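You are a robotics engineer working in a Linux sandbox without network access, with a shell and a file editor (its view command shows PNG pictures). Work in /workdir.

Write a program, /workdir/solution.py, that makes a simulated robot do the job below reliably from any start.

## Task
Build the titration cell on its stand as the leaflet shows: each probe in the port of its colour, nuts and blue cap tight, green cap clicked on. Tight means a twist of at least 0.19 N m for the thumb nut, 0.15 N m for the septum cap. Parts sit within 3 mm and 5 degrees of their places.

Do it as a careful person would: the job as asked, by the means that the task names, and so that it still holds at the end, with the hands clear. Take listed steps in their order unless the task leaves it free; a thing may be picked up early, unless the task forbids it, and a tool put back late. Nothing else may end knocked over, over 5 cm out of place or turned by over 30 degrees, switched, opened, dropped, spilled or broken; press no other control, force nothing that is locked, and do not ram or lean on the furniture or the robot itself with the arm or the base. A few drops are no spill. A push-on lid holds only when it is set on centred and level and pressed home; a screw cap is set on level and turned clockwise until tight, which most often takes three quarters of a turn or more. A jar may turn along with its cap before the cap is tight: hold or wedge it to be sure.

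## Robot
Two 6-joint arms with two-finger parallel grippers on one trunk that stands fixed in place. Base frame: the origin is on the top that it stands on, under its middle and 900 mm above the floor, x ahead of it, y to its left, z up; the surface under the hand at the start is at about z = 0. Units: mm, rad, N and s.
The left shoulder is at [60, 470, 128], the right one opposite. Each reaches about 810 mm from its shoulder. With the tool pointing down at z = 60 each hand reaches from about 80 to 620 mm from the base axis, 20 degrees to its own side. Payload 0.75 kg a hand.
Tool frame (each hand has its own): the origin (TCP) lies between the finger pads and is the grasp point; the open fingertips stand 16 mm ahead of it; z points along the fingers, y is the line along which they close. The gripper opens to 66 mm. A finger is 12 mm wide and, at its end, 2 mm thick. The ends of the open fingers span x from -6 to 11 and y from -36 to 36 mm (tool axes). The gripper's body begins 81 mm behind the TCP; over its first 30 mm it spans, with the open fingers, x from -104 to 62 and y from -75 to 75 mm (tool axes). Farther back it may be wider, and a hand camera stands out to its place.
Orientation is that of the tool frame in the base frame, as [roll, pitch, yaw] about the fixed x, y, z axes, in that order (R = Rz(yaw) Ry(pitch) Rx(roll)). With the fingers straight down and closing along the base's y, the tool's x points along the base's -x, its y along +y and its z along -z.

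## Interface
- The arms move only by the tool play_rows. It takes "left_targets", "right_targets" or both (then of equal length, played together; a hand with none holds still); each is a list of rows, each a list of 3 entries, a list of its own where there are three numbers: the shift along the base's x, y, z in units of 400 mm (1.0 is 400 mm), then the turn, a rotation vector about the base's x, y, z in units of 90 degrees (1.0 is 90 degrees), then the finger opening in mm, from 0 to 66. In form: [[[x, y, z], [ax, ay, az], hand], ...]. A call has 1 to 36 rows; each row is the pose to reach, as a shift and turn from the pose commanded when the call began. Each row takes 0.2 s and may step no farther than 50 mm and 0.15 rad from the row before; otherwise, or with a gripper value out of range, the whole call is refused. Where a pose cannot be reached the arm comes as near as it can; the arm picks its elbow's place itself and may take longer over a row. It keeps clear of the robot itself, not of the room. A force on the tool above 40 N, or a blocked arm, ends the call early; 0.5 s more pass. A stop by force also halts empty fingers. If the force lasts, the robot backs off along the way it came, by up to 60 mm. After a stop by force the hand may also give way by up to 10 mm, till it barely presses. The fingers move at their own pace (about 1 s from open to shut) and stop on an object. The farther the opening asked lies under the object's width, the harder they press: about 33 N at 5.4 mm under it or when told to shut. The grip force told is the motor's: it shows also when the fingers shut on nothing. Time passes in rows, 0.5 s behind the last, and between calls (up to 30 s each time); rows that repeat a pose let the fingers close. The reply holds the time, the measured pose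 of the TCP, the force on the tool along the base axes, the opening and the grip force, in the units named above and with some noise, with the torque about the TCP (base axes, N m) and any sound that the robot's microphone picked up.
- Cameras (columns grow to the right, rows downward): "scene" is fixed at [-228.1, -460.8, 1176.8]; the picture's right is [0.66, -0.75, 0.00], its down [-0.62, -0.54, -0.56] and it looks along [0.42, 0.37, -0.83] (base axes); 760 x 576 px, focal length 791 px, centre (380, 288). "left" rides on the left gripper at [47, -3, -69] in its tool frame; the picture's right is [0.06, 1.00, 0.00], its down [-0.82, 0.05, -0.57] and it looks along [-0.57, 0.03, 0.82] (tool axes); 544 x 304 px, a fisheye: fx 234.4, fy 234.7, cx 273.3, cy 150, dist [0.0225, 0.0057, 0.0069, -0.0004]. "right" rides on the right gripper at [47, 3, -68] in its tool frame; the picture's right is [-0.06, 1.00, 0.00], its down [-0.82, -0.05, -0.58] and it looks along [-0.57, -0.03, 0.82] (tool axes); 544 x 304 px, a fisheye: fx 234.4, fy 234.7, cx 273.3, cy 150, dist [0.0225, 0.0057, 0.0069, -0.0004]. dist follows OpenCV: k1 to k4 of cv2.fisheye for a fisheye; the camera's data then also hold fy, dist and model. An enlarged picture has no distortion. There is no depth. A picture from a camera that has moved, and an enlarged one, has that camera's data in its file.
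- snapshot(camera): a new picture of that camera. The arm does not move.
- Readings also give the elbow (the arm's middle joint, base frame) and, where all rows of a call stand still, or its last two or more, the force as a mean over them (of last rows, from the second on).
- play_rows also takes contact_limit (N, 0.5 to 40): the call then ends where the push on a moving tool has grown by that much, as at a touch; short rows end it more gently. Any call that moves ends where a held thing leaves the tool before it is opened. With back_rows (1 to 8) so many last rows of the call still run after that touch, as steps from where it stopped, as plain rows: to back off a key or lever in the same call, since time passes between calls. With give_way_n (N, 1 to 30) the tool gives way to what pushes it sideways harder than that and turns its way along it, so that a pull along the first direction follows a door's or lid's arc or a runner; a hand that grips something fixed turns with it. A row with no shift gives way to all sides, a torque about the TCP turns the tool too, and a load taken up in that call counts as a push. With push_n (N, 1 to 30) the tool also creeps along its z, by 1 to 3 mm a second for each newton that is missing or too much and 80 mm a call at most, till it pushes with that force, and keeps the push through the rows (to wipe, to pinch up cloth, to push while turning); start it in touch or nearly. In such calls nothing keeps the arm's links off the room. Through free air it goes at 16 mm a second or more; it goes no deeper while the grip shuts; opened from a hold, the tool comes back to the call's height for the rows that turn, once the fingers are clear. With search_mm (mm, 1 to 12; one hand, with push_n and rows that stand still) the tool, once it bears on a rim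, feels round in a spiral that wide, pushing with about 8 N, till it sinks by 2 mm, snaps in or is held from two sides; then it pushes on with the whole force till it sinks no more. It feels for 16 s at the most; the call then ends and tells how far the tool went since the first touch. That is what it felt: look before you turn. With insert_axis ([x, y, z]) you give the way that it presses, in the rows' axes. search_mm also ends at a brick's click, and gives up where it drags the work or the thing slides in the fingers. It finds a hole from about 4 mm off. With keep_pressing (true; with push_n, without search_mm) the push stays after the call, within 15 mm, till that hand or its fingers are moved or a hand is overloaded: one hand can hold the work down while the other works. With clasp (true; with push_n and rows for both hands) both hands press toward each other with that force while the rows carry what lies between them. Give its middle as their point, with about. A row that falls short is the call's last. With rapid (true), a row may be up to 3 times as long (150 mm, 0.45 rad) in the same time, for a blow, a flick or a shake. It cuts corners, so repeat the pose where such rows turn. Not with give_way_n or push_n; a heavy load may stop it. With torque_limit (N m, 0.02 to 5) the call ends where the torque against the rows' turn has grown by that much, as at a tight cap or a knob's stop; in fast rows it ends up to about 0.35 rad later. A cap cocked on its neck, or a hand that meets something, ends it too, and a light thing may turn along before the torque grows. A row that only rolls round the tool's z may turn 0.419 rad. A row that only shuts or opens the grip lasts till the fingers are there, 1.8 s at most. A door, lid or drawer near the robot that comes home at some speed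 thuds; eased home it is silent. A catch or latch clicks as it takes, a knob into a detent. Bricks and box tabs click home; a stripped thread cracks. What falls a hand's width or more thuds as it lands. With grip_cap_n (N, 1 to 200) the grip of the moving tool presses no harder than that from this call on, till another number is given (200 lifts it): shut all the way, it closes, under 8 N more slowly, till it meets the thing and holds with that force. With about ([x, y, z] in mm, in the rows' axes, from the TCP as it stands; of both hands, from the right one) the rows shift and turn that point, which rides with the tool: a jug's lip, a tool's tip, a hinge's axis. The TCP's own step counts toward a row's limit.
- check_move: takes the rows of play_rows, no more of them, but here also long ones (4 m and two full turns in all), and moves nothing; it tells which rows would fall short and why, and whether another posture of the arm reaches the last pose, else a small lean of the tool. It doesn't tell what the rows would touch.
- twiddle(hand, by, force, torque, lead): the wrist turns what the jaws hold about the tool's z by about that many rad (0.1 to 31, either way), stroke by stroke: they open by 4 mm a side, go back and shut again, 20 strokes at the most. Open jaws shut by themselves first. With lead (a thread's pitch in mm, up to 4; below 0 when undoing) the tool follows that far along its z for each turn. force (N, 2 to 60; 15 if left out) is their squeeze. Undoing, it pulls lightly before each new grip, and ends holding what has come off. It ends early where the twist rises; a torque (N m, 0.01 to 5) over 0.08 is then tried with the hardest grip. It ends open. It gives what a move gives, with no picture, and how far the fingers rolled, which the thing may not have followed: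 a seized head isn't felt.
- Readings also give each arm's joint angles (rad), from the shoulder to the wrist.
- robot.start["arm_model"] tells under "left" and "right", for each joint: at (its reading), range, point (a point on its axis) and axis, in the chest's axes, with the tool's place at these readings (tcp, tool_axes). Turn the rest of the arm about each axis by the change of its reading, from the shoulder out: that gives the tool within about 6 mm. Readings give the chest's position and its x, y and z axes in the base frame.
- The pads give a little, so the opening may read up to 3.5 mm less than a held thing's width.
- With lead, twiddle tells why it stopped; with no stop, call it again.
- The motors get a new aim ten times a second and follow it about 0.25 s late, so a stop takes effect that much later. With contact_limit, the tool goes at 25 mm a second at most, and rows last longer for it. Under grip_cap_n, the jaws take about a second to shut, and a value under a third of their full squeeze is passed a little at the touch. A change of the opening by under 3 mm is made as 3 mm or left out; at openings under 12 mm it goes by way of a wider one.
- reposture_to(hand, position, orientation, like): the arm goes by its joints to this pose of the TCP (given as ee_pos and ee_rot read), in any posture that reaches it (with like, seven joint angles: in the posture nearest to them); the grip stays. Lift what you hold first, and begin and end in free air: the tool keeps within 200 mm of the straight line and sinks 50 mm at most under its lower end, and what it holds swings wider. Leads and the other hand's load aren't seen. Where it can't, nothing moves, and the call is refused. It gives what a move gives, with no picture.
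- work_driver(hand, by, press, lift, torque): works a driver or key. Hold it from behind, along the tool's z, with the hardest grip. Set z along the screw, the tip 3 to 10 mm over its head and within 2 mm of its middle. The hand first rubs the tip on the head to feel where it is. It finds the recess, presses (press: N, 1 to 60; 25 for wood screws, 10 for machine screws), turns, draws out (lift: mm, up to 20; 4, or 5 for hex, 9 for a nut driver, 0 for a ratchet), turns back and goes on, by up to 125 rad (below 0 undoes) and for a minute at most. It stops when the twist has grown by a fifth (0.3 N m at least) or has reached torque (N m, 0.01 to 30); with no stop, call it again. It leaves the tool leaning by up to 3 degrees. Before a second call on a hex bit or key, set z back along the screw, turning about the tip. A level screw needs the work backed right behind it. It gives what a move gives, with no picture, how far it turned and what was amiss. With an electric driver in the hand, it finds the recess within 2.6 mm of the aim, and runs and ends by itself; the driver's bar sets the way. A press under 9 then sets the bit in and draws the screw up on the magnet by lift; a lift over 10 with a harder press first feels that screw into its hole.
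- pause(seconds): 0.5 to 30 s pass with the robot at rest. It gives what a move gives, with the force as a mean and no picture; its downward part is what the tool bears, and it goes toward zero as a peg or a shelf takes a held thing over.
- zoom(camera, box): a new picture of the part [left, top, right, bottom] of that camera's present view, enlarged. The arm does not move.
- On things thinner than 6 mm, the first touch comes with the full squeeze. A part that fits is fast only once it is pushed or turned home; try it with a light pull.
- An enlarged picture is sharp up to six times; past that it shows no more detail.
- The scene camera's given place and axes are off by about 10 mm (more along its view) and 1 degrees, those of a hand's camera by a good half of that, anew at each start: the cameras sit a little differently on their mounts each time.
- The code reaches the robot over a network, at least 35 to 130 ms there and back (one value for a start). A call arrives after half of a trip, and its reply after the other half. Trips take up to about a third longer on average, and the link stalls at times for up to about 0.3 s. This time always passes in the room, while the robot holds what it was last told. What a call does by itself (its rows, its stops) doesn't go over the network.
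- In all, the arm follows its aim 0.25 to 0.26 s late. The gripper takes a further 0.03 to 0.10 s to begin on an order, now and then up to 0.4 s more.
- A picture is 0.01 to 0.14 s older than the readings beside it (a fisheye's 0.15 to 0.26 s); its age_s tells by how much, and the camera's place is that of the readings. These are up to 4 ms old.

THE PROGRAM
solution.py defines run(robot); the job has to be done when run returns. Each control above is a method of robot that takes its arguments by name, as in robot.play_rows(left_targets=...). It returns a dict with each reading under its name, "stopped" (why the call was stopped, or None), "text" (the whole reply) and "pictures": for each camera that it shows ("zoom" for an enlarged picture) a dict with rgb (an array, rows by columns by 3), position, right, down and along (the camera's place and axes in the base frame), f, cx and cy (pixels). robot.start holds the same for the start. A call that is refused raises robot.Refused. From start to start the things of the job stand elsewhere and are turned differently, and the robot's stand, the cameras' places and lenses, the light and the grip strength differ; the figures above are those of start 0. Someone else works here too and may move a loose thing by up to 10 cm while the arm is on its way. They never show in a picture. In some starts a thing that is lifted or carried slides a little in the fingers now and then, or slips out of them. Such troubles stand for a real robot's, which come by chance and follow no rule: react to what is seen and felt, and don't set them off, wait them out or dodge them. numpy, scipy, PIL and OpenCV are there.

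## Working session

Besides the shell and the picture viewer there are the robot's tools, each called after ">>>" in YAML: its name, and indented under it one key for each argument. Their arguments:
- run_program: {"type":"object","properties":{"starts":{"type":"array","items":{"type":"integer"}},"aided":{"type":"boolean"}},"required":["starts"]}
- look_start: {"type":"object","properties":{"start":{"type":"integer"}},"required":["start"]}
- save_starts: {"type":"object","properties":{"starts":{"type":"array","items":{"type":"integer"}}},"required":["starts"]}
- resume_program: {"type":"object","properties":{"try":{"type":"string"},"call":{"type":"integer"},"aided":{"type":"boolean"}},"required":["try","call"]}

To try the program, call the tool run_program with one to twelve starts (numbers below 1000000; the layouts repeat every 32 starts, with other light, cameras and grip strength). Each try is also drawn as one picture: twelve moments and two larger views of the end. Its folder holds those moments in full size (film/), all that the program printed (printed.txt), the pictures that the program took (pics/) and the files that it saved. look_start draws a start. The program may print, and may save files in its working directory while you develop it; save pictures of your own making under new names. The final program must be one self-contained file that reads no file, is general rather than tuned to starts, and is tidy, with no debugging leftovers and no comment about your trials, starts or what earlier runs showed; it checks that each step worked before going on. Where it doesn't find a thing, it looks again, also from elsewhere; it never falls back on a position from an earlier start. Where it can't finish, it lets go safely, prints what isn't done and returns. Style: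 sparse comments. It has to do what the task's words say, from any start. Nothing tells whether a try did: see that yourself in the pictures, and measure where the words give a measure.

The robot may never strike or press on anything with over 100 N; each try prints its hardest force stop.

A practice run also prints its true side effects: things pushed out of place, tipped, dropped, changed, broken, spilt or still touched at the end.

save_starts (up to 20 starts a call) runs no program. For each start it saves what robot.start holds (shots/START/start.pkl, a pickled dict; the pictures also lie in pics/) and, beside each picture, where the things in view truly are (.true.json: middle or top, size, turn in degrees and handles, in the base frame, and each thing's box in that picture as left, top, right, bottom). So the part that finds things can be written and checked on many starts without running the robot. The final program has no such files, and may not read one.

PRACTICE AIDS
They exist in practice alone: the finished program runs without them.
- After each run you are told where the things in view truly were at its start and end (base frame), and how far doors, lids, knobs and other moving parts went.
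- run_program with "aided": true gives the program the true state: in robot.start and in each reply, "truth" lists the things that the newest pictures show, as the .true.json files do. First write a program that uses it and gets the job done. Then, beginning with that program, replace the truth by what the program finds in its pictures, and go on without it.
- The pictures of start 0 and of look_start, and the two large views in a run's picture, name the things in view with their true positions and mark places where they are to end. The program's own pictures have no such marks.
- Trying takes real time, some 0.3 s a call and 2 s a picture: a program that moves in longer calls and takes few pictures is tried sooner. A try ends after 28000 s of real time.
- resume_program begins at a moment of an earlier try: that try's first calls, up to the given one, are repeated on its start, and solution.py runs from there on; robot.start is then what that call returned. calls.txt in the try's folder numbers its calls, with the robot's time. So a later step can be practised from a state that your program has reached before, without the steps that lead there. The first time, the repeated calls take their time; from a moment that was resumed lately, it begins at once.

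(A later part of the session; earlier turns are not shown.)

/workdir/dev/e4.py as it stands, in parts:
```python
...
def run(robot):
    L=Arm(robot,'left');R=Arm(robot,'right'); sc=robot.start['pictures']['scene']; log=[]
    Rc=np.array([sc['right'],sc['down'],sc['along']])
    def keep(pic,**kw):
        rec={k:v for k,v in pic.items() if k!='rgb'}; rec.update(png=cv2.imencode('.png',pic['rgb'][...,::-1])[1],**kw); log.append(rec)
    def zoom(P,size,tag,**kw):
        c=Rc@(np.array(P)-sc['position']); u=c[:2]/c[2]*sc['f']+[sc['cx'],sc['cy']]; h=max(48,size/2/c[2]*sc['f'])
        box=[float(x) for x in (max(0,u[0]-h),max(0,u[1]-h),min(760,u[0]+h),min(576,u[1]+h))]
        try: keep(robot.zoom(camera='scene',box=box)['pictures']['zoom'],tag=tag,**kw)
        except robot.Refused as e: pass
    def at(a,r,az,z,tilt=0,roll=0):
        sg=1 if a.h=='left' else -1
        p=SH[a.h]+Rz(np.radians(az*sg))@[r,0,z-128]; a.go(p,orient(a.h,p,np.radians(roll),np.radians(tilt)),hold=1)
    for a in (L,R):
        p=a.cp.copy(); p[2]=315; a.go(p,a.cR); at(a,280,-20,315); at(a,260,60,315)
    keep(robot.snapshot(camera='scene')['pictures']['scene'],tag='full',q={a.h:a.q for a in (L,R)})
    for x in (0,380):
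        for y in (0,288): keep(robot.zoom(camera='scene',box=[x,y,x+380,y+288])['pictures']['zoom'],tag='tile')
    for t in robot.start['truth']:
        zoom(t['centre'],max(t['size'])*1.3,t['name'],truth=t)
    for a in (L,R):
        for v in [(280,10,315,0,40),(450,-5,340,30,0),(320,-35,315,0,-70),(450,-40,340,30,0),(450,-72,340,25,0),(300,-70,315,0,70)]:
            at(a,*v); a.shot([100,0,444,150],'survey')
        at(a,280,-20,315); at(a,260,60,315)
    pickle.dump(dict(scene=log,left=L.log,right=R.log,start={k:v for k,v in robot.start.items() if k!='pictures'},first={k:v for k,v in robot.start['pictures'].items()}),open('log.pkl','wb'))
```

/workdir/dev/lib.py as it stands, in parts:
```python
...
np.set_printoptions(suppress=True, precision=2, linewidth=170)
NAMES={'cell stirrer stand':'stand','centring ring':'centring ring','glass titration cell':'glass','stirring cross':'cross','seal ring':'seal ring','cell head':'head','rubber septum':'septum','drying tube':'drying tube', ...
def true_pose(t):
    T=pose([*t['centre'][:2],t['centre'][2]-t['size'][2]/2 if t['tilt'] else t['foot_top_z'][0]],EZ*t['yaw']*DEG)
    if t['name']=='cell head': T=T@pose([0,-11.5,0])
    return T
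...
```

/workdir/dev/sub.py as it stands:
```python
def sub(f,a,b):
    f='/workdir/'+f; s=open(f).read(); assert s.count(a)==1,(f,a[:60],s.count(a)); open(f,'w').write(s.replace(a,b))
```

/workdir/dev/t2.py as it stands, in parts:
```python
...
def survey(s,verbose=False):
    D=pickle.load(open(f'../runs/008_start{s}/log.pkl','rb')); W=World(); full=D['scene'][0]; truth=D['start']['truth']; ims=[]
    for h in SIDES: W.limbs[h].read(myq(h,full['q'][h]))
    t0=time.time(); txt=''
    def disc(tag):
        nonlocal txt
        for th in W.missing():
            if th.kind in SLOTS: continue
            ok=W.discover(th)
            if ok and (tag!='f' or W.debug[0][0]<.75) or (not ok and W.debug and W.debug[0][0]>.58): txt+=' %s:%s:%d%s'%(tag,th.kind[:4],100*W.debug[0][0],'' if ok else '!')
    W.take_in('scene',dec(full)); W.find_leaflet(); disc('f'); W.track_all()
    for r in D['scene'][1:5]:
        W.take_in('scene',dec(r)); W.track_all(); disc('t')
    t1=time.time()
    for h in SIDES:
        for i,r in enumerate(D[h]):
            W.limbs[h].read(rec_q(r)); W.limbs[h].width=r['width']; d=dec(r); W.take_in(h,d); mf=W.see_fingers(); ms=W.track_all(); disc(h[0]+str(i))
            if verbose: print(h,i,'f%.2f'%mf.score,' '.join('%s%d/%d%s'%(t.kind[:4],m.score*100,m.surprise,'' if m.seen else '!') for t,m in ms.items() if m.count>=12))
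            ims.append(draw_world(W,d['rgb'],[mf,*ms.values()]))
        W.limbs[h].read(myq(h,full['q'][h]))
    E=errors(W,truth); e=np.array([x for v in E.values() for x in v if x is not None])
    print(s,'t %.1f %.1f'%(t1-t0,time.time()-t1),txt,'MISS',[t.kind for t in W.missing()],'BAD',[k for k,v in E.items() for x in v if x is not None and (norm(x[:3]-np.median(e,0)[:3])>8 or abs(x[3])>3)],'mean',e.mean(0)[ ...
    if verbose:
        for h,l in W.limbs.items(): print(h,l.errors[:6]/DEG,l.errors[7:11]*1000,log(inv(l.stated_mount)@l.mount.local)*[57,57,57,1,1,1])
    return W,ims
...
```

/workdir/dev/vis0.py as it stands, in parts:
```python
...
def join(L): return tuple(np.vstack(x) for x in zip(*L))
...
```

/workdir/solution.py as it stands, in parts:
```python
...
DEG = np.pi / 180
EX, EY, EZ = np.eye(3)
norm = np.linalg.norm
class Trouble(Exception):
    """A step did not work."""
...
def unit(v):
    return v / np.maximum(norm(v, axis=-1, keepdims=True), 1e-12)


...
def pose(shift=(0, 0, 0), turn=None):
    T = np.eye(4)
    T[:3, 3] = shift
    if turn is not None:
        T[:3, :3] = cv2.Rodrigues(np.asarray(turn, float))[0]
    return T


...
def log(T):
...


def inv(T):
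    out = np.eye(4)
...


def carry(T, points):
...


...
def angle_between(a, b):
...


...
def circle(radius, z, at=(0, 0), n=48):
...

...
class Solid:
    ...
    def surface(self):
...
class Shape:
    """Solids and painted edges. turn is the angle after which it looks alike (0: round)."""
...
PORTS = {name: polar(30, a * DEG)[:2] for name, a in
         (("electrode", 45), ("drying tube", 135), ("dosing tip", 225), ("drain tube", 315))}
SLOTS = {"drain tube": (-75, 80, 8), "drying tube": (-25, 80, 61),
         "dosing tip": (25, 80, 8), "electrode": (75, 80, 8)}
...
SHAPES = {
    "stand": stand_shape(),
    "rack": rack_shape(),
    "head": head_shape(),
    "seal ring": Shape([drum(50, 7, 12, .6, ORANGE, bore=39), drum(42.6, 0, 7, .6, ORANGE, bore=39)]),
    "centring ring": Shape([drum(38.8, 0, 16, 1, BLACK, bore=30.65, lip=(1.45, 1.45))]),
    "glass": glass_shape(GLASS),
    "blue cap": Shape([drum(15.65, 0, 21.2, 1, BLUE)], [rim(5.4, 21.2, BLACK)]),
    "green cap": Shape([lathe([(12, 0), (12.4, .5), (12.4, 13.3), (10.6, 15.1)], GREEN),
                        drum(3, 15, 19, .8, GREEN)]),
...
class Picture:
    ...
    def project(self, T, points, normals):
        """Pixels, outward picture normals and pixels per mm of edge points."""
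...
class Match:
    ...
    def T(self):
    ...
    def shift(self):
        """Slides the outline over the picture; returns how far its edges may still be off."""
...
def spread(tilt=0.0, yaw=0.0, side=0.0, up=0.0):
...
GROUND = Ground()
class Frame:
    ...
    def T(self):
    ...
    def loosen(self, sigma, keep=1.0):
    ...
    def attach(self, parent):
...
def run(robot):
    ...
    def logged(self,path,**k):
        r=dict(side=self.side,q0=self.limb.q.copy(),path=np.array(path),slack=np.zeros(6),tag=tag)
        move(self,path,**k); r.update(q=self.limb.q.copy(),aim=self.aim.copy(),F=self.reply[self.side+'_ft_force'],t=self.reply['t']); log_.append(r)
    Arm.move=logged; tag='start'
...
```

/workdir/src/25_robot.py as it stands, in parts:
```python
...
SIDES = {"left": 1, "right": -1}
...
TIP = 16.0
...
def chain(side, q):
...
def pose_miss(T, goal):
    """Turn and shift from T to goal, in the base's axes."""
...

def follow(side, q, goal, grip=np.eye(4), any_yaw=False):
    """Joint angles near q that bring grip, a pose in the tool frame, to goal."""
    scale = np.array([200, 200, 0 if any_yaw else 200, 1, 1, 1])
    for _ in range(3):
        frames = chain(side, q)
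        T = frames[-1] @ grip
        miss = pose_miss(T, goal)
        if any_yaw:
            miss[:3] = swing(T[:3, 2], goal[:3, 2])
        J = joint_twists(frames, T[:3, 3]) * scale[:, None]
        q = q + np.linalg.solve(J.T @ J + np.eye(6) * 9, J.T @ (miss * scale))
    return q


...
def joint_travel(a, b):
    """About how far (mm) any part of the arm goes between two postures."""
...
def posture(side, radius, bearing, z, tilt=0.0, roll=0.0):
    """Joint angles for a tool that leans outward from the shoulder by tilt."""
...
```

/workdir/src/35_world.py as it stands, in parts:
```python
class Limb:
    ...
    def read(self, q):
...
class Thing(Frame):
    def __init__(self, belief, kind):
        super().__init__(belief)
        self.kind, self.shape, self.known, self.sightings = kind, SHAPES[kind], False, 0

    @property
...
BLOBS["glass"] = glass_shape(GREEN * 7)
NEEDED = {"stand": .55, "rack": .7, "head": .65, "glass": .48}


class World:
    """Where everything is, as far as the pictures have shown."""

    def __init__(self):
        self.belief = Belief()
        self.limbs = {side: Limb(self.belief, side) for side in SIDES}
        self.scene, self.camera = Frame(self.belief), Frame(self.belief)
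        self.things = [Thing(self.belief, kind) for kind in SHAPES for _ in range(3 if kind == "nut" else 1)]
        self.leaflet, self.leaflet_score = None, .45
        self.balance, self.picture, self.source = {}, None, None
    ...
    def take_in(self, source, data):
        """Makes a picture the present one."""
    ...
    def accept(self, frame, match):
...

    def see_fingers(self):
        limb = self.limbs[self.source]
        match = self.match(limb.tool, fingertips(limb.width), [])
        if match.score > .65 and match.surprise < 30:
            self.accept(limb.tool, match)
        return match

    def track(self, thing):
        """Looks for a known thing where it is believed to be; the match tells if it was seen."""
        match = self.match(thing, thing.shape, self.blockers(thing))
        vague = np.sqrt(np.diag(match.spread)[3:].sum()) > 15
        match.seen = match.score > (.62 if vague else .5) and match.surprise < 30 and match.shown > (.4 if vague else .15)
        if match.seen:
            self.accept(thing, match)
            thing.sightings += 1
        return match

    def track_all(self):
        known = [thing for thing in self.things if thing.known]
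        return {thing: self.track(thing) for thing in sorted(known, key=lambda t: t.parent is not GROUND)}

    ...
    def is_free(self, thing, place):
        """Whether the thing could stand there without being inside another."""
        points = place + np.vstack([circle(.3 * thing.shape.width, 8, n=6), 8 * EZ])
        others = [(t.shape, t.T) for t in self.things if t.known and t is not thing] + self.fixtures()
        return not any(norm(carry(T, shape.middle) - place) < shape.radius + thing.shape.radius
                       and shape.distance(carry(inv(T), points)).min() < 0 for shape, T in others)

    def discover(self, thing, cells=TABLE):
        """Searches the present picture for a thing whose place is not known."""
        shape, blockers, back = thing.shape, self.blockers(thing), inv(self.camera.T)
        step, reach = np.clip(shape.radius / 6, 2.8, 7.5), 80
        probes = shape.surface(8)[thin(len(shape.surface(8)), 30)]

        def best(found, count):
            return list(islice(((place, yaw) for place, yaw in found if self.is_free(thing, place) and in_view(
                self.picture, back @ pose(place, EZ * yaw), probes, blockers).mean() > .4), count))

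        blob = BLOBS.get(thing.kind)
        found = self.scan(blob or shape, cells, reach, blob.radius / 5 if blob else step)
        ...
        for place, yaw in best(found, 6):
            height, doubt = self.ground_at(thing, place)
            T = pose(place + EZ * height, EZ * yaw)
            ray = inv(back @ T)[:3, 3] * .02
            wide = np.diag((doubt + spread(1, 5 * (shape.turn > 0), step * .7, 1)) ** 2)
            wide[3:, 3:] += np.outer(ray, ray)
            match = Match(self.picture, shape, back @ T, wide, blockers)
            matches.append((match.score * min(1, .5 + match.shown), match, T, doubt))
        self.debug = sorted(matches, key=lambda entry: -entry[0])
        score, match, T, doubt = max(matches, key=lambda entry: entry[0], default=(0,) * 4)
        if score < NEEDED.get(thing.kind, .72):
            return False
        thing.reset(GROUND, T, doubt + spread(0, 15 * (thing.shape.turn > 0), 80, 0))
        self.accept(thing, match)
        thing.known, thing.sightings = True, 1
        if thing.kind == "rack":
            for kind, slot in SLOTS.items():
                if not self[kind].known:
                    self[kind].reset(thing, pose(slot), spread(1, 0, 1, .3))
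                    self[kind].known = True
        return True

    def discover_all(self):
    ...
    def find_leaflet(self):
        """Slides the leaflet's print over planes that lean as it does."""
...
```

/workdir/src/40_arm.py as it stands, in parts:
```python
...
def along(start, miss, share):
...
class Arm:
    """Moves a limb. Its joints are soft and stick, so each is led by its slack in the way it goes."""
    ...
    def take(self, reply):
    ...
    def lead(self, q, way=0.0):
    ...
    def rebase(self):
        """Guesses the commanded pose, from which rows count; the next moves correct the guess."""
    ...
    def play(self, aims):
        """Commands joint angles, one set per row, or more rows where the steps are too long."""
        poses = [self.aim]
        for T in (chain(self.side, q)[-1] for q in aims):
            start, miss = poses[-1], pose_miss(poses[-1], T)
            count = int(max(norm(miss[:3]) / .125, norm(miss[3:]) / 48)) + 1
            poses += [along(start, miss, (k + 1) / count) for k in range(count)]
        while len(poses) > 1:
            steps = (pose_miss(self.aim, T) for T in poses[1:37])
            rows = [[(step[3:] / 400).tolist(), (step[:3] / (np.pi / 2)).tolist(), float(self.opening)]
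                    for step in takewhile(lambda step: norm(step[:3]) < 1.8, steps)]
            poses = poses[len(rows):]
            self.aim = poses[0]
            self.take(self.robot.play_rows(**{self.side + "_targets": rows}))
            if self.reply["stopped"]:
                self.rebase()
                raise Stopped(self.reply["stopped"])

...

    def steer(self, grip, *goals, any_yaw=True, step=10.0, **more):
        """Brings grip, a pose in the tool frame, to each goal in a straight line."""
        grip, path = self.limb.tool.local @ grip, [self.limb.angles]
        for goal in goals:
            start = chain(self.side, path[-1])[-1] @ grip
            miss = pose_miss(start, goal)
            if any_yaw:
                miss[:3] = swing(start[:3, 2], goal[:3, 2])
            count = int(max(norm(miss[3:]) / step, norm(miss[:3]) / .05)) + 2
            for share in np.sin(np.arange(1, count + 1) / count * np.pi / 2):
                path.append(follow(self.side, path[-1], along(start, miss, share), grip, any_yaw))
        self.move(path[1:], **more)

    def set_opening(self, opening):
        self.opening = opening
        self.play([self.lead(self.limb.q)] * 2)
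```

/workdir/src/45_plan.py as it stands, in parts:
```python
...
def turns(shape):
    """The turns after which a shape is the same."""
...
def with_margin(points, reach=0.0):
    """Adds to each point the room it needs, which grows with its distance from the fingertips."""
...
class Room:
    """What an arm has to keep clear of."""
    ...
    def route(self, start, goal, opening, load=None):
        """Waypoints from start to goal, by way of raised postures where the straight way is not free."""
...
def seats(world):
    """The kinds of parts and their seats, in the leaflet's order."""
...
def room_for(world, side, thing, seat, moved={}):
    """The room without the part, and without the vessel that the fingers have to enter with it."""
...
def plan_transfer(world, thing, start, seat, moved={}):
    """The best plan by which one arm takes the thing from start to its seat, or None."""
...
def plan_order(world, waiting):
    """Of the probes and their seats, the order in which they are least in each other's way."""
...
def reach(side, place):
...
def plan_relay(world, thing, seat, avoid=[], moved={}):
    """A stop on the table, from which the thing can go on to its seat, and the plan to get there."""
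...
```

View /workdir/tmp/a.png

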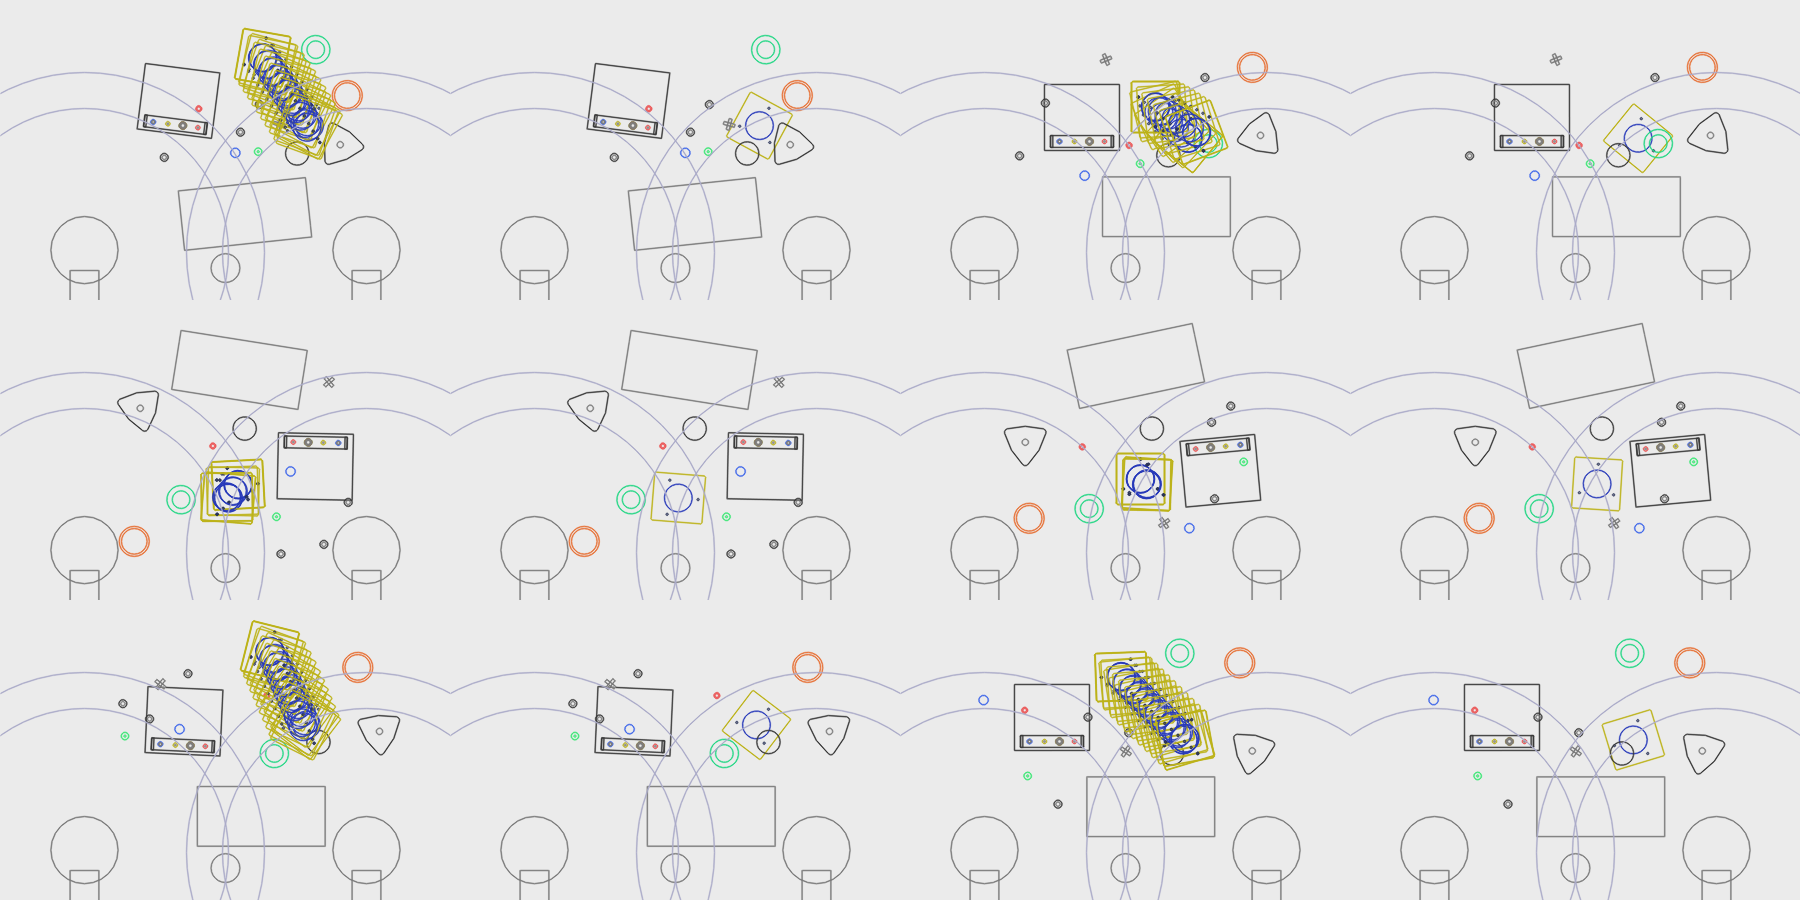

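```bash
cd /workdir; python - <<'E'
import sys; sys.path.insert(0,'dev')
from sub import sub
# world: loaded rack, thresholds, misses
sub('src/35_world.py','''NEEDED = {"stand": .55, "rack": .7, "head": .65, "glass": .48}
''','''LOADED_RACK = Shape(SHAPES["rack"].solids, [SHAPES[kind].edges + np.outer(np.eye(6)[0], slot)
                                            for kind, slot in SLOTS.items()], 2 * np.pi)
# How much of its outline a thing has to show to be found.
NEEDED = dict.fromkeys(SHAPES, .72) | {"stand": .55, "rack": .62, "head": .65, "glass": .48}
''')
sub('src/35_world.py','''        self.kind, self.shape, self.known, self.sightings = kind, SHAPES[kind], False, 0
''','''        self.kind, self.shape = kind, SHAPES[kind]
        self.known, self.fitted, self.credit = False, False, 0
''')
sub('src/35_world.py','''        """Looks for a known thing where it is believed to be; the match tells if it was seen."""
        match = self.match(thing, thing.shape, self.blockers(thing))
        vague = np.sqrt(np.diag(match.spread)[3:].sum()) > 15
        match.seen = match.score > (.62 if vague else .5) and match.surprise < 30 and match.shown > (.4 if vague else .15)
        if match.seen:
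            self.accept(thing, match)
            thing.sightings += 1
        return match
''','''        """Looks for a known thing where it is believed to be; one that keeps missing there is lost."""
        match = self.match(thing, thing.shape, self.blockers(thing))
        vague = np.sqrt(np.diag(match.spread)[3:].sum()) > 15
        needed = NEEDED[thing.kind] - (.08 if vague else .17)
        match.seen = match.score > needed and match.surprise < 30 and match.shown > (.4 if vague else .15)
        if match.seen:
            self.accept(thing, match)
            thing.credit = min(thing.credit + 1, 3)
        elif match.shown > .7 and match.score < needed - .08 and thing.parent is GROUND:
            thing.credit -= 1
            thing.known = thing.credit >= 0
        return match
''')
sub('src/35_world.py','''        points = place + np.vstack([circle(.3 * thing.shape.width, 8, n=6), 8 * EZ])
''','''        height = 1.5 if thing.shape.width > 70 else 8
        points = place + np.vstack([circle(.3 * thing.shape.width, height, n=6), height * EZ])
''')
sub('src/35_world.py','''        shape, blockers, back = thing.shape, self.blockers(thing), inv(self.camera.T)
''','''        shape = LOADED_RACK if thing.kind == "rack" else thing.shape
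        blockers, back = self.blockers(thing), inv(self.camera.T)
''')
sub('src/35_world.py','''        self.debug = sorted(matches, key=lambda entry: -entry[0])
''','')
sub('src/35_world.py','NEEDED.get(thing.kind, .72)','NEEDED[thing.kind]')
sub('src/35_world.py','thing.known, thing.sightings = True, 1','thing.known, thing.credit = True, 1')
sub('src/35_world.py','''                if not self[kind].known:
''','''                if self[kind].parent in (GROUND, thing):
''')
sub('src/40_arm.py','''    def steer(self, grip, *goals, any_yaw=True, step=10.0, **more):
        """Brings grip, a pose in the tool frame, to each goal in a straight line."""
        grip, path = self.limb.tool.local @ grip, [self.limb.angles]
        for goal in goals:
            start = chain(self.side, path[-1])[-1] @ grip''','''    def steer(self, part, *goals, any_yaw=True, step=10.0, **more):
        """Brings part, a pose in the tool frame, to each goal in a straight line."""
        part, path = self.limb.tool.local @ part, [self.limb.angles]
        for goal in goals:
            start = chain(self.side, path[-1])[-1] @ part''')
sub('src/40_arm.py','along(start, miss, share), grip, any_yaw))','along(start, miss, share), part, any_yaw))')
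sub('src/40_arm.py','''    def set_opening(self, opening):
        self.opening = opening
        self.play([self.lead(self.limb.q)] * 2)''','''    def shift(self, by, **more):
        self.steer(np.eye(4), pose(by) @ self.limb.tool.T, any_yaw=False, **more)

    def call(self, control, **arguments):
        self.take(getattr(self.robot, control)(**arguments))

    def set_opening(self, opening):
        self.opening = opening
        self.call("play_rows", **{self.side + "_targets": [[[0, 0, 0], [0, 0, 0], float(opening)]]})

    def relax(self):
        self.play([self.lead(self.limb.q)] * 2)''')
sub('src/40_arm.py','''            self.take(self.robot.play_rows(**{self.side + "_targets": rows}))''','''            self.call("play_rows", **{self.side + "_targets": rows})''')
sub('src/25_robot.py','''def follow(side, q, goal, grip=np.eye(4), any_yaw=False):
    """Joint angles near q that bring grip, a pose in the tool frame, to goal."""''','''def follow(side, q, goal, part=np.eye(4), any_yaw=False):
    """Joint angles near q that bring part, a pose in the tool frame, to goal."""''')
sub('src/25_robot.py','T = frames[-1] @ grip','T = frames[-1] @ part')
E
cat > src/50_job.py <<'E'
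# ---------------------------------------------------------------- looking

WIDE = [100, 0, 444, 150]
TILES = [[x, y, x + 380, y + 288] for x, y in ((90, 30), (330, 130), (60, 200), (290, 288))]
# Views of the table from a hand: radius, bearing, height, tilt and roll.
OUTLOOKS = [(280, 10, 315, 0, 40), (450, -5, 340, 30, 0), (320, -35, 315, 0, -70),
            (450, -40, 340, 30, 0), (450, -72, 340, 25, 0), (300, -70, 315, 0, 70)]


def outlook(side, radius, bearing, z, tilt=0, roll=0):
    return posture(side, radius, bearing * DEG * SIDES[side], z, tilt * DEG, roll * DEG * SIDES[side])


def box_of(thing, T=None, grow=0.0):
    corners = thing.shape.corners
    return carry(thing.T if T is None else T, list(product(*zip(corners.min(0) - grow, corners.max(0) + grow))))


class Lookout:
    """Takes pictures and moves the arms through free air."""

    def __init__(self, robot):
        self.robot, self.world = robot, World()
        self.arms = {side: Arm(robot, limb) for side, limb in self.world.limbs.items()}
        self.lenses = robot.start["pictures"]

    def look(self, source, box=None):
        """Takes a picture and returns the known things that it shows in their places."""
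        world = self.world
        if box is None:
            world.take_in(source, self.robot.snapshot(camera=source)["pictures"][source])
        else:
            world.take_in(source, self.robot.zoom(camera=source, box=box)["pictures"]["zoom"])
        if source in self.arms and not self.arms[source].held:
            world.see_fingers()
        return {thing for thing, match in world.track_all().items() if match.seen}

    def look_at(self, source, points):
        lens, scene = self.lenses[source], source == "scene"
        points = carry(inv((self.world.scene if scene else self.world.limbs[source].mount).T), points)
        angle = np.arccos(unit(points)[:, 2:])
        uv = unit(points[:, :2]) * (np.tan(angle) if scene else angle) * lens["f"] + (lens["cx"], lens["cy"])
        bounds = np.array([(0, 0), (760, 576)] if scene else [(80, 0), (464, 220)])
        half = np.clip(np.ptp(uv, axis=0) / 2 + 8, 50, np.ptp(bounds, axis=0) / 2)
        middle = np.clip((uv.min(0) + uv.max(0)) / 2, bounds[0] + half, bounds[1] - half)
        return self.look(source, [int(v) for v in (*(middle - half), *(middle + half))])

    def travel(self, arm, goal, opening=None):
        """Goes to a posture, once the other arm is out of the way."""
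        for other in self.arms.values():
            if other is not arm:
                self.park(other)
        self.go(arm, goal, opening or arm.opening)

    def go(self, arm, goal, opening):
        room, load = Room(self.world, arm.side, {arm.held: None}), None
        if arm.held:
            load = with_margin(carry(arm.held.local, arm.held.shape.surface(8)))
        way = room.route(arm.limb.angles, goal, max(opening, arm.limb.width), load)
        arm.opening = opening
        arm.go(*way)

    def park(self, arm):
        goal = outlook(arm.side, 240, 60, 315)
        if joint_travel(arm.limb.angles, goal) > 100:
            self.go(arm, goal, arm.opening)

    def survey(self):
        """Finds all things and, from seeing them with each hand, the errors of the arms."""
        world = self.world
        for side, arm in self.arms.items():
            arm.shift(EZ * (315 - arm.limb.T[2, 3]), step=30)
            arm.go(outlook(side, 280, -20, 315), outlook(side, 240, 60, 315))
        for box in [None] + TILES:
            self.look("scene", box)
            if box is None:
                world.find_leaflet()
                whole = self.world.picture
            world.discover_all()
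        for side, arm in self.arms.items():
            for view in OUTLOOKS:
                arm.go(outlook(side, *view))
                self.look(side, WIDE)
                world.discover_all()
            arm.go(outlook(side, 240, 60, 315))
        self.look("scene")
        world.leaflet_score -= .1
        world.find_leaflet()
        world.discover_all()

    def views(self, place):
        """Takes one picture after another, first of the surroundings of a place and then of all."""
        around = place + circle(150, 0, n=8)
        yield self.look_at("scene", around)
        for side in sorted(SIDES, key=lambda side: reach(side, place)):
            for view in sorted(OUTLOOKS, key=lambda view: norm(chain(side, outlook(side, *view))[-1, :3, 3] - place)):
                self.travel(self.arms[side], outlook(side, *view))
                yield self.look(side, WIDE)
            self.park(self.arms[side])
            for box in TILES:
                yield self.look("scene", box)

    def find(self, thing):
        """Searches for a thing that is not where it was."""
        thing.known = False
        if self.world.source in self.arms and self.world.discover(thing):
            return
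        for _ in self.views(thing.middle):
            if self.world.discover(thing):
                return
        raise Trouble(f"the {thing.kind} cannot be found")


# ---------------------------------------------------------------- handling parts

class Job(Lookout):
    def sight(self, arm, thing, *more):
        """Looks at a loose thing with the hand's camera; it may have been moved meanwhile."""
        tips = carry(arm.limb.tool.T, [(0, y * (arm.limb.width / 2 + 14), z) for y in (-1, 1) for z in (TIP, -10)])
        points = np.vstack([box_of(thing, grow=8), tips, *more])
        if thing not in self.look_at(arm.side, points):
            thing.loosen(spread(4, 5 * (thing.shape.turn > 0), 5, 2))
            if thing not in self.look_at(arm.side, np.vstack([points, box_of(thing, grow=25)])):
                self.find(thing)
                raise Trouble(f"the {thing.kind} was not where it had been")

    def settle(self, arm, part, goal, within, any_yaw=True):
        """Steers part, a pose in the tool frame, till it is sideways within so many mm of the goal."""
        for _ in range(4):
            arm.steer(part, goal, any_yaw=any_yaw)
            miss = pose_miss(arm.limb.tool.T @ part, goal)
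            if norm(miss[3:5]) < within and abs(miss[5]) < 1.6:
                return

    def pick(self, arm, thing, grip, hold):
        def above():
            stance = Room(self.world, arm.side, {thing: None}).stance([thing.T @ grip], hold.opening, hold.lift)
            if not stance:
                raise Trouble(f"there is no room to take the {thing.kind}")
            return stance.above

        self.travel(arm, above(), hold.opening)
        self.sight(arm, thing)
        above()
        part, any_yaw = inv(grip), False
        arm.steer(part, pose(EZ * (min(thing.shape.height - hold.tips, 24) + 9)) @ thing.T, any_yaw=any_yaw, step=14)
        self.sight(arm, thing)
        self.settle(arm, part, thing.T, 1.0, any_yaw)
        arm.set_opening(0)
        if not hold.width - 5 < arm.limb.width < hold.width + 2.5:
            arm.set_opening(hold.opening)
            arm.shift(EZ * hold.lift, step=20)
            thing.loosen(spread(4, 10 * (thing.shape.turn > 0), 5, 2))
            raise Trouble(f"the fingers missed the {thing.kind}")
        thing.attach(arm.limb.tool)
        thing.loosen(spread(2.5, 2, 1, 1) if hold.wall else spread(1, 2 * (thing.shape.turn > 0), .8, .5))
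        arm.held = thing
        arm.shift(EZ * hold.lift, step=14)

    def watch(self, arm, seat):
        """Measures where the held part sits in the fingers and where its seat is."""
        thing = arm.held
        thing.loosen(spread(.3, .2, .2, .2))
        points = np.vstack([box_of(thing, grow=6), box_of(thing, seat.T, 22)])
        seen = self.look_at(arm.side, points)
        if thing not in seen:
            thing.loosen(spread(5, 5 * (thing.shape.turn > 0), 3, 3))
            seen = self.look_at(arm.side, points)
        return seen

    def place(self, arm, seat):
        thing, world = arm.held, self.world
        hold, any_yaw = seat.hold or HOLDS[thing.kind], not thing.shape.turn
        options = [seat.local @ turn for turn in turns(thing.shape)]
        stance = room_for(world, arm.side, thing, seat).stance(
            [seat.parent.T @ local @ inv(thing.local) for local in options], hold.width + 8, seat.column)
        if not stance:
            raise Trouble(f"there is no room to set the {thing.kind} down")
        local = options[stance.index]

        def goal(height):
            return pose(EZ * height) @ seat.parent.T @ local

        def height():
            return thing.T[2, 3] - goal(0)[2, 3]

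        self.travel(arm, stance.above)
        self.watch(arm, seat)
        if seat.column > seat.mouth + 50:
            arm.steer(thing.local, goal(seat.column - 5), goal(seat.mouth + 28), any_yaw=any_yaw, step=16)
            self.watch(arm, seat)
        arm.steer(thing.local, goal(seat.mouth + 9), any_yaw=any_yaw)
        if seat.mouth:
            self.watch(arm, seat)
            self.look_at("scene", np.vstack([box_of(thing, grow=25), box_of(thing, seat.T, 25)]))
            self.settle(arm, thing.local, goal(seat.mouth + 3.5), .6, any_yaw)
            arm.steer(thing.local, goal(max(seat.mouth - 7, -1)), any_yaw=any_yaw, step=4, touch=True)
            note("entered", height())
        arm.steer(thing.local, goal(-1), any_yaw=any_yaw, step=6, touch=True, push=seat.push)
        note("seated", height())
        arm.relax()
        if seat.torque:
            self.screw(arm, seat)
        self.release(arm, seat.parent, hold)
        arm.shift(EZ * seat.column, step=16)
        thing.loosen(spread(1.5, 2 * (thing.shape.turn > 0), 1.5, 1.5))
        seen = self.look_at(arm.side, box_of(thing, grow=30))
        self.look_at("scene", box_of(thing, grow=30))
        note("ended", thing in seen, log(inv(local) @ thing.local) * (57, 57, 57, 1, 1, 1))

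    def release(self, arm, parent, hold):
        arm.held.attach(parent)
        arm.held = None
        arm.set_opening(hold.width + 8)

    def screw(self, arm, seat):
        for _ in range(4):
            arm.call("twiddle", hand=arm.side, by=31.0, force=15, torque=seat.torque * 1.4, lead=seat.thread)
            note("twiddled", arm.held.T[2, 3], arm.reply["text"])
            arm.rebase()
            if "twist" in arm.reply["text"].lower():
                break

    def transfer(self, thing, seat, plan):
        arm = self.arms[plan.side]
        self.pick(arm, thing, plan.grip, seat.hold or HOLDS[thing.kind])
        self.place(arm, seat)

    def fit(self, kind, seat):
        world = self.world
        for attempt in range(4):
            try:
                loose = [t for t in world.things if t.kind == kind and not t.fitted]
                thing = min(loose, key=lambda t: (not t.known, norm(t.middle - seat.T[:3, 3])))
                if not thing.known:
                    self.find(thing)
                plan = plan_transfer(world, thing, thing.T, seat)
                if not plan:
                    self.transfer(thing, *plan_relay(world, thing, seat))
                    continue
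                self.transfer(thing, seat, plan)
                thing.fitted = True
                return
            except Trouble as trouble:
                note("trouble", trouble)
                if any(arm.held for arm in self.arms.values()):
                    raise
        raise Trouble(f"the {kind} could not be fitted")

    def build(self):
        self.survey()
        self.todo = seats(self.world)
        self.work()

    def work(self):
        while self.todo:
            kind, seat = self.todo[0]
            if kind in SLOTS:
                kind = plan_order(self.world, {self.world[k]: s for k, s in self.todo if k in SLOTS})[0].kind
                seat = dict(self.todo)[kind]
            self.fit(kind, seat)
            self.todo.remove((kind, seat))
        for arm in self.arms.values():
            self.park(arm)
E
cat > src/90_run.py <<'E'
def run(robot):
    try:
        Job(robot).build()
    except Trouble as trouble:
        print("Not done:", trouble)
E
cat > dev/log.py <<'E'
# ---- development logging
import os, pickle, time, re, traceback
np.set_printoptions(suppress=True, precision=2, linewidth=200)
NAMES={'cell stirrer stand':'stand','centring ring':'centring ring','glass titration cell':'glass','stirring cross':'cross','seal ring':'seal ring','cell head':'head','rubber septum':'septum','drying tube':'drying tube','platinum electrode':'electrode','dosing tip':'dosing tip','drain tube':'drain tube','thumb nut':'nut','septum cap':'blue cap','vent cap':'green cap','probe holder':'rack'}
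class D: n=0; truth=[]; f=None; job=None; stop_after=None; resume=None; pic=0; rgb=None; ms=[]; t0=time.time(); calls=[]; focus=None; brief=[]
def note(*a):
    if D.f is None: D.f=open('log.txt','w')
    print('%3d'%D.n,*[('%.2f'%x if isinstance(x,float) else x) for x in a],file=D.f,flush=True)
def tru(th):
    c=[u for u in D.truth if NAMES[u['name']]==th.kind]
    if not c: return ''
    u=min(c,key=lambda u:norm(np.array(u['centre'])-th.middle))
    return 'true %s tilt%d z%s est-true %s'%(np.array(u['centre']),u['tilt'],u['foot_top_z'],(th.middle-u['centre']).round(1))
class Proxy:
    def __init__(s,r): s.r=r; s.start=r.start; s.Refused=r.Refused; D.truth=r.start.get('truth',[])
    def __getattr__(s,name):
        def f(**k):
            D.n+=1; rep=getattr(s.r,name)(**k)
            if rep.get('truth'):
                new=rep['truth']; names={u['name'] for u in new}; D.truth=new+[u for u in D.truth if u['name'] not in names]
            if name in('zoom','snapshot'):
                D.rgb=next(iter(rep['pictures'].values()))['rgb']; D.box=k.get('box')
            else:
                side=k.get('hand') or ('left' if 'left_targets' in k else 'right'); rows=k.get(side+'_targets',[])
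                extra=[l for l in rep['text'].split('\n') if not re.match(r'(t|left_.*|right_.*|chest.*|stopped):',l)]
                note('   .',name[:4],side[0],len(rows),'t%.0f'%rep['t'],'p',np.array(rep[side+'_ee_pos']),'F',np.array(rep[side+'_ft_force']),'w',rep[side+'_width'],rep[side+'_grasp_force'],rep['stopped'] or '',' | '.join(extra)[:400])
            D.calls.append((name,k,{a:b for a,b in rep.items() if a!='pictures'}))
            return rep
        return f
def wrap_(cls,name,before=None,after=None):
    old=getattr(cls,name)
    def new(self,*a,**k):
        if before: before(self,*a,**k)
        r=old(self,*a,**k)
        if after: after(self,r,*a,**k)
        return r
    setattr(cls,name,new)
def _tracked(W,ms):
    img=np.ascontiguousarray(D.rgb[...,::-1])
    for m in list(ms.values())+D.ms:
        if m.count<12 or not hasattr(m,'fits') or len(m.fits)!=len(m.points): continue
        for u,f in zip(m.picture.project(m.T,m.points,m.normals)[0],m.fits):
            if (abs(u)<5000).all(): cv2.circle(img,tuple(int(x) for x in np.round(u*16)),10,(0,255,0) if f>.5 else (255,0,255),-1,cv2.LINE_AA,4)
    os.makedirs('ov',exist_ok=True); cv2.putText(img,str(D.n),(3,14),0,.5,(0,0,255),2); cv2.imwrite('ov/%03d.jpg'%D.n,img)
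    note('   #',W.source[0],'f%d'%W.picture.f,*['fing%d/%d'%(m.score*100,m.surprise) for m in D.ms],*['%s%d/%d%s'%(t.kind[:4],m.score*100,m.surprise,'' if m.seen else '!(%d)'%(m.shown*100)) for t,m in ms.items() if m.count>=12]); D.ms=[]
    th=D.focus
    if th is not None and th.known:
        s=tru(th)
        if isinstance(th.parent,Frame) and not isinstance(th.parent,Thing) and D.grip is not None: s+=' inhand %s'%(log(D.grip@th.local)*[57,57,57,1,1,1]).round(1)
        note('     ',th.kind,s, '| stand',tru(W['stand'])[-18:])
wrap_(World,'track_all',after=_tracked)
wrap_(World,'see_fingers',after=lambda W,m:D.ms.append(m))
wrap_(World,'discover',after=lambda W,r,th,*a,**k: r and note('found',th.kind,th.middle,tru(th)))
def _pick(J,arm,th,grip,hold): D.focus,D.grip=th,grip; note('PICK',th.kind,arm.side,'tilt %d'%(angle_between(grip[:3,2],-EZ)/DEG),th.middle,'cpu %.0f'%time.process_time())
wrap_(Job,'pick',before=_pick)
wrap_(Job,'place',before=lambda J,arm,seat:note('PLACE',arm.held.kind,seat.T[:3,3]))
def _fit(J,kind,seat):
    if D.stop_after is not None and len(J.todo)<=D.stop_after: raise Trouble('dev stop')
    note('STEP',kind,'real %.0f'%(time.time()-D.t0))
    keep=J.robot,J.lenses,J.world.picture; J.robot=J.world.picture=None; J.lenses={k:{a:v[a] for a in('f','cx','cy')} for k,v in J.lenses.items()}
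    for a in J.arms.values(): a.robot=None
    for t in J.world.things: t.shape=None
    import sys,io
    class P(pickle.Pickler):
        def persistent_id(s,o):
            if o is GROUND: return 'GROUND'
            if isinstance(o,type) and globals().get(o.__name__) is o: return o.__name__
    with open('ck_%03d.pkl'%D.n,'wb') as f: P(f).dump(J)
    for t in J.world.things: t.shape=SHAPES[t.kind]
    J.robot,J.lenses,J.world.picture=keep
    for a in J.arms.values(): a.robot=J.robot
wrap_(Job,'fit',before=_fit)
def load_job(path,robot):
    class U(pickle.Unpickler):
        def persistent_load(s,i): return globals()[i]
    J=U(open(path,'rb')).load(); J.robot=robot; J.world.source=None
    for a in J.arms.values(): a.robot=robot
    for t in J.world.things: t.shape=SHAPES[t.kind]
    new=seats(J.world); J.todo=[next(n for n in new if n[0]==k and norm(n[1].local[:2,3]-s.local[:2,3])<1) for k,s in J.todo]
    return J
_run=run
def run(robot):
    robot=Proxy(robot)
    try:
        if D.resume:
            D.n=int(D.resume[-7:-4]); J=load_job(D.resume,robot)
            try: J.work()
            except Trouble as t: print('Not done:',t)
        else: _run(robot)
    except Exception: note(traceback.format_exc()); print(traceback.format_exc()[-600:])
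    print('calls',D.n,'cpu %.0f real %.0f'%(time.process_time(),time.time()-D.t0),*D.brief)
    pickle.dump(D.calls,open('calls.pkl','wb'))
E
cat > dev/build.py <<'E'
"""usage: build.py [extra dev files or python statements...]   (none: the clean program)"""
import sys,glob
parts=[open(f).read().strip('\n') for f in sorted(glob.glob('/workdir/src/[0-9]*.py'))]+[open('/workdir/dev/'+f).read() if f.endswith('.py') else f for f in sys.argv[1:]]
open('/workdir/solution.py','w').write('\n\n\n'.join(parts)+'\n')
E
sed -i 's/if ok and (tag.*$/if ok and tag!="f": txt+=" %s:%s"%(tag,th.kind[:4])/' dev/t2.py
python dev/build.py log.py "D.stop_after=10"; python -c "import solution"; cd dev; python t2.py 16 0 3 15
```

```text
16 t 7.9 5.5  l2:stan l2:rack l3:nut l4:cros l5:glas MISS [] BAD [] mean [-2.7  -0.95] sd [0.56 0.82 1.39]
0 t 5.8 1.5  l2:sept MISS [] BAD [] mean [-3.23 -2.98] sd [0.89 1.25 0.33]
3 t 5.7 1.4  t:sept MISS [] BAD [] mean [-2.89 -4.9 ] sd [1.17 1.05 0.17]
15 t 5.0 1.4  MISS [] BAD [] mean [3.07 0.25] sd [0.7  1.21 0.35]
```

```bash
cd /workdir; python dev/build.py log.py "D.stop_after=9"
```

```text
(no output)
```

>>> run_program:
  starts: [1,8,12]
  aided: true

```text
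start 1: the program ran to its end; ended at 188 s after 107 calls; force stops 0; side effects: none; picture: runs/011_start1/film.png
truly, at the start (base frame, mm): cell stirrer stand middle [271.0, 177.0, 77.0], turned -88.0 degrees; centring ring middle [402.0, 342.0, 8.0], turned -102.0 degrees; glass titration cell middle [119.0, 302.0, 41.0], turned 87.0 degrees; stirring cross middle [525.0, -226.0, 6.0], turned 74.0 degrees; seal ring middle [214.0, 567.0, 6.0], turned 103.0 degrees; cell head middle [388.0, 509.0, 16.0], turned 91.0 degrees; rubber septum middle [528.0, 129.0, 7.0], turned 14.0 degrees; drying tube middle [410.0, -65.0, 101.0], turned -89.0 degrees; platinum electrode middle [412.0, -165.0, 67.0], turned -89.0 degrees; dosing tip middle [411.0, -115.0, 63.0], turned -89.0 degrees; drain tube middle [410.0, -15.0, 63.0], turned -89.0 degrees; thumb nut middle [425.0, 230.0, 9.0], turned 57.0 degrees; thumb nut middle [82.0, -9.0, 9.0], turned 109.0 degrees; thumb nut middle [423.0, -302.0, 9.0], turned -2.0 degrees; septum cap middle [212.0, -143.0, 13.0], turned 132.0 degrees; vent cap middle [266.0, -134.0, 14.0], turned 8.0 degrees
truly, at the end (base frame, mm): cell stirrer stand middle [271.0, 176.0, 77.0], turned -88.0 degrees; centring ring middle [272.0, 176.0, 46.0], turned -131.0 degrees; glass titration cell middle [107.0, 322.0, 41.0], turned 80.0 degrees; stirring cross middle [525.0, -226.0, 6.0], turned 74.0 degrees; seal ring middle [214.0, 567.0, 6.0], turned 103.0 degrees; cell head middle [388.0, 509.0, 16.0], turned 91.0 degrees; rubber septum middle [528.0, 129.0, 7.0], turned 14.0 degrees; drying tube middle [410.0, -65.0, 101.0], turned -89.0 degrees; platinum electrode middle [412.0, -165.0, 67.0], turned -89.0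 degrees; dosing tip middle [411.0, -115.0, 63.0], turned -89.0 degrees; drain tube middle [410.0, -15.0, 63.0], turned -89.0 degrees; thumb nut middle [425.0, 230.0, 9.0], turned 57.0 degrees; thumb nut middle [82.0, -9.0, 9.0], turned 109.0 degrees; thumb nut middle [423.0, -302.0, 9.0], turned -2.0 degrees; septum cap middle [212.0, -143.0, 13.0], turned 132.0 degrees; vent cap middle [266.0, -134.0, 14.0], turned 8.0 degrees
Not done: the cross could not be fitted
calls 107 cpu 33 real 338

start 8: the program ran to its end; ended at 300 s after 162 calls; force stops 0; side effects: none; picture: runs/011_start8/film.png
truly, at the start (base frame, mm): cell stirrer stand middle [180.0, 132.0, 77.0], turned 87.0 degrees; centring ring middle [466.0, 238.0, 8.0], turned -153.0 degrees; glass titration cell middle [275.0, 350.0, 41.0], turned -100.0 degrees; stirring cross middle [355.0, 181.0, 6.0], turned -124.0 degrees; seal ring middle [219.0, 502.0, 6.0], turned 140.0 degrees; cell head middle [444.0, 431.0, 16.0], turned -50.0 degrees; rubber septum middle [281.0, 256.0, 7.0], turned -135.0 degrees; drying tube middle [420.0, -70.0, 101.0], turned -90.0 degrees; platinum electrode middle [420.0, -170.0, 67.0], turned -90.0 degrees; dosing tip middle [420.0, -120.0, 63.0], turned -90.0 degrees; drain tube middle [420.0, -20.0, 63.0], turned -90.0 degrees; thumb nut middle [284.0, -9.0, 13.0], turned -112.0 degrees; thumb nut middle [184.0, -71.0, 9.0], turned -78.0 degrees; thumb nut middle [251.0, -263.0, 9.0], turned -109.0 degrees; septum cap middle [499.0, 60.0, 11.0], turned -3.0 degrees; vent cap middle [540.0, -72.0, 10.0], turned 133.0 degrees
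truly, at the end (base frame, mm): cell stirrer stand middle [180.0, 132.0, 77.0], turned 87.0 degrees; centring ring middle [181.0, 132.0, 46.0], turned 114.0 degrees; glass titration cell middle [181.0, 133.0, 79.0], turned -139.0 degrees; stirring cross middle [181.0, 130.0, 48.0], turned -134.0 degrees; seal ring middle [181.0, 132.0, 119.0], turned 81.0 degrees; cell head middle [168.0, 133.0, 141.0], turned 87.0 degrees; rubber septum middle [281.0, 256.0, 7.0], turned -135.0 degrees; drying tube middle [420.0, -70.0, 101.0], turned -90.0 degrees; platinum electrode middle [420.0, -170.0, 67.0], turned -90.0 degrees; dosing tip middle [420.0, -120.0, 63.0], turned -90.0 degrees; drain tube middle [420.0, -20.0, 63.0], turned -90.0 degrees; thumb nut middle [284.0, -9.0, 13.0], turned -112.0 degrees; thumb nut middle [184.0, -71.0, 9.0], turned -78.0 degrees; thumb nut middle [251.0, -263.0, 9.0], turned -109.0 degrees; septum cap middle [499.0, 60.0, 11.0], turned -3.0 degrees; vent cap middle [540.0, -72.0, 10.0], turned 133.0 degrees
Not done: the nut could not be fitted
calls 162 cpu 16 real 544

start 12: the program ran to its end; ended at 246 s after 143 calls; force stops 1, the hardest at 41 N; side effects: none; picture: runs/011_start12/film.png
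truly, at the start (base frame, mm): cell stirrer stand middle [279.0, 44.0, 77.0], turned -80.0 degrees; centring ring middle [366.0, 289.0, 8.0], turned 55.0 degrees; glass titration cell middle [89.0, 126.0, 41.0], turned -66.0 degrees; stirring cross middle [450.0, 181.0, 6.0], turned 27.0 degrees; seal ring middle [239.0, 475.0, 6.0], turned 92.0 degrees; cell head middle [567.0, 393.0, 16.0], turned 2.0 degrees; rubber septum middle [194.0, -191.0, 7.0], turned -180.0 degrees; drying tube middle [427.0, -165.0, 101.0], turned -90.0 degrees; platinum electrode middle [428.0, -265.0, 67.0], turned -90.0 degrees; dosing tip middle [427.0, -215.0, 63.0], turned -90.0 degrees; drain tube middle [427.0, -115.0, 63.0], turned -90.0 degrees; thumb nut middle [263.0, -92.0, 13.0], turned 63.0 degrees; thumb nut middle [381.0, -144.0, 13.0], turned -78.0 degrees; thumb nut middle [205.0, -277.0, 9.0], turned -50.0 degrees; septum cap middle [384.0, -407.0, 11.0], turned -121.0 degrees; vent cap middle [483.0, 10.0, 10.0], turned 167.0 degrees
truly, at the end (base frame, mm): cell stirrer stand middle [279.0, 44.0, 77.0], turned -80.0 degrees; centring ring middle [280.0, 45.0, 46.0], turned 32.0 degrees; glass titration cell middle [89.0, 126.0, 41.0], turned -66.0 degrees; stirring cross middle [494.0, 245.0, 6.0], turned 33.0 degrees; seal ring middle [239.0, 475.0, 6.0], turned 92.0 degrees; cell head middle [567.0, 393.0, 16.0], turned 2.0 degrees; rubber septum middle [194.0, -191.0, 7.0], turned -180.0 degrees; drying tube middle [427.0, -165.0, 101.0], turned -90.0 degrees; platinum electrode middle [428.0, -265.0, 67.0], turned -90.0 degrees; dosing tip middle [427.0, -215.0, 63.0], turned -90.0 degrees; drain tube middle [427.0, -115.0, 63.0], turned -90.0 degrees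; thumb nut middle [263.0, -92.0, 13.0], turned 63.0 degrees; thumb nut middle [381.0, -144.0, 13.0], turned -78.0 degrees; thumb nut middle [205.0, -277.0, 9.0], turned -50.0 degrees; septum cap middle [384.0, -407.0, 11.0], turned -121.0 degrees; vent cap middle [483.0, 10.0, 10.0], turned 167.0 degrees
Not done: the cross could not be fitted
calls 143 cpu 18 real 413
```

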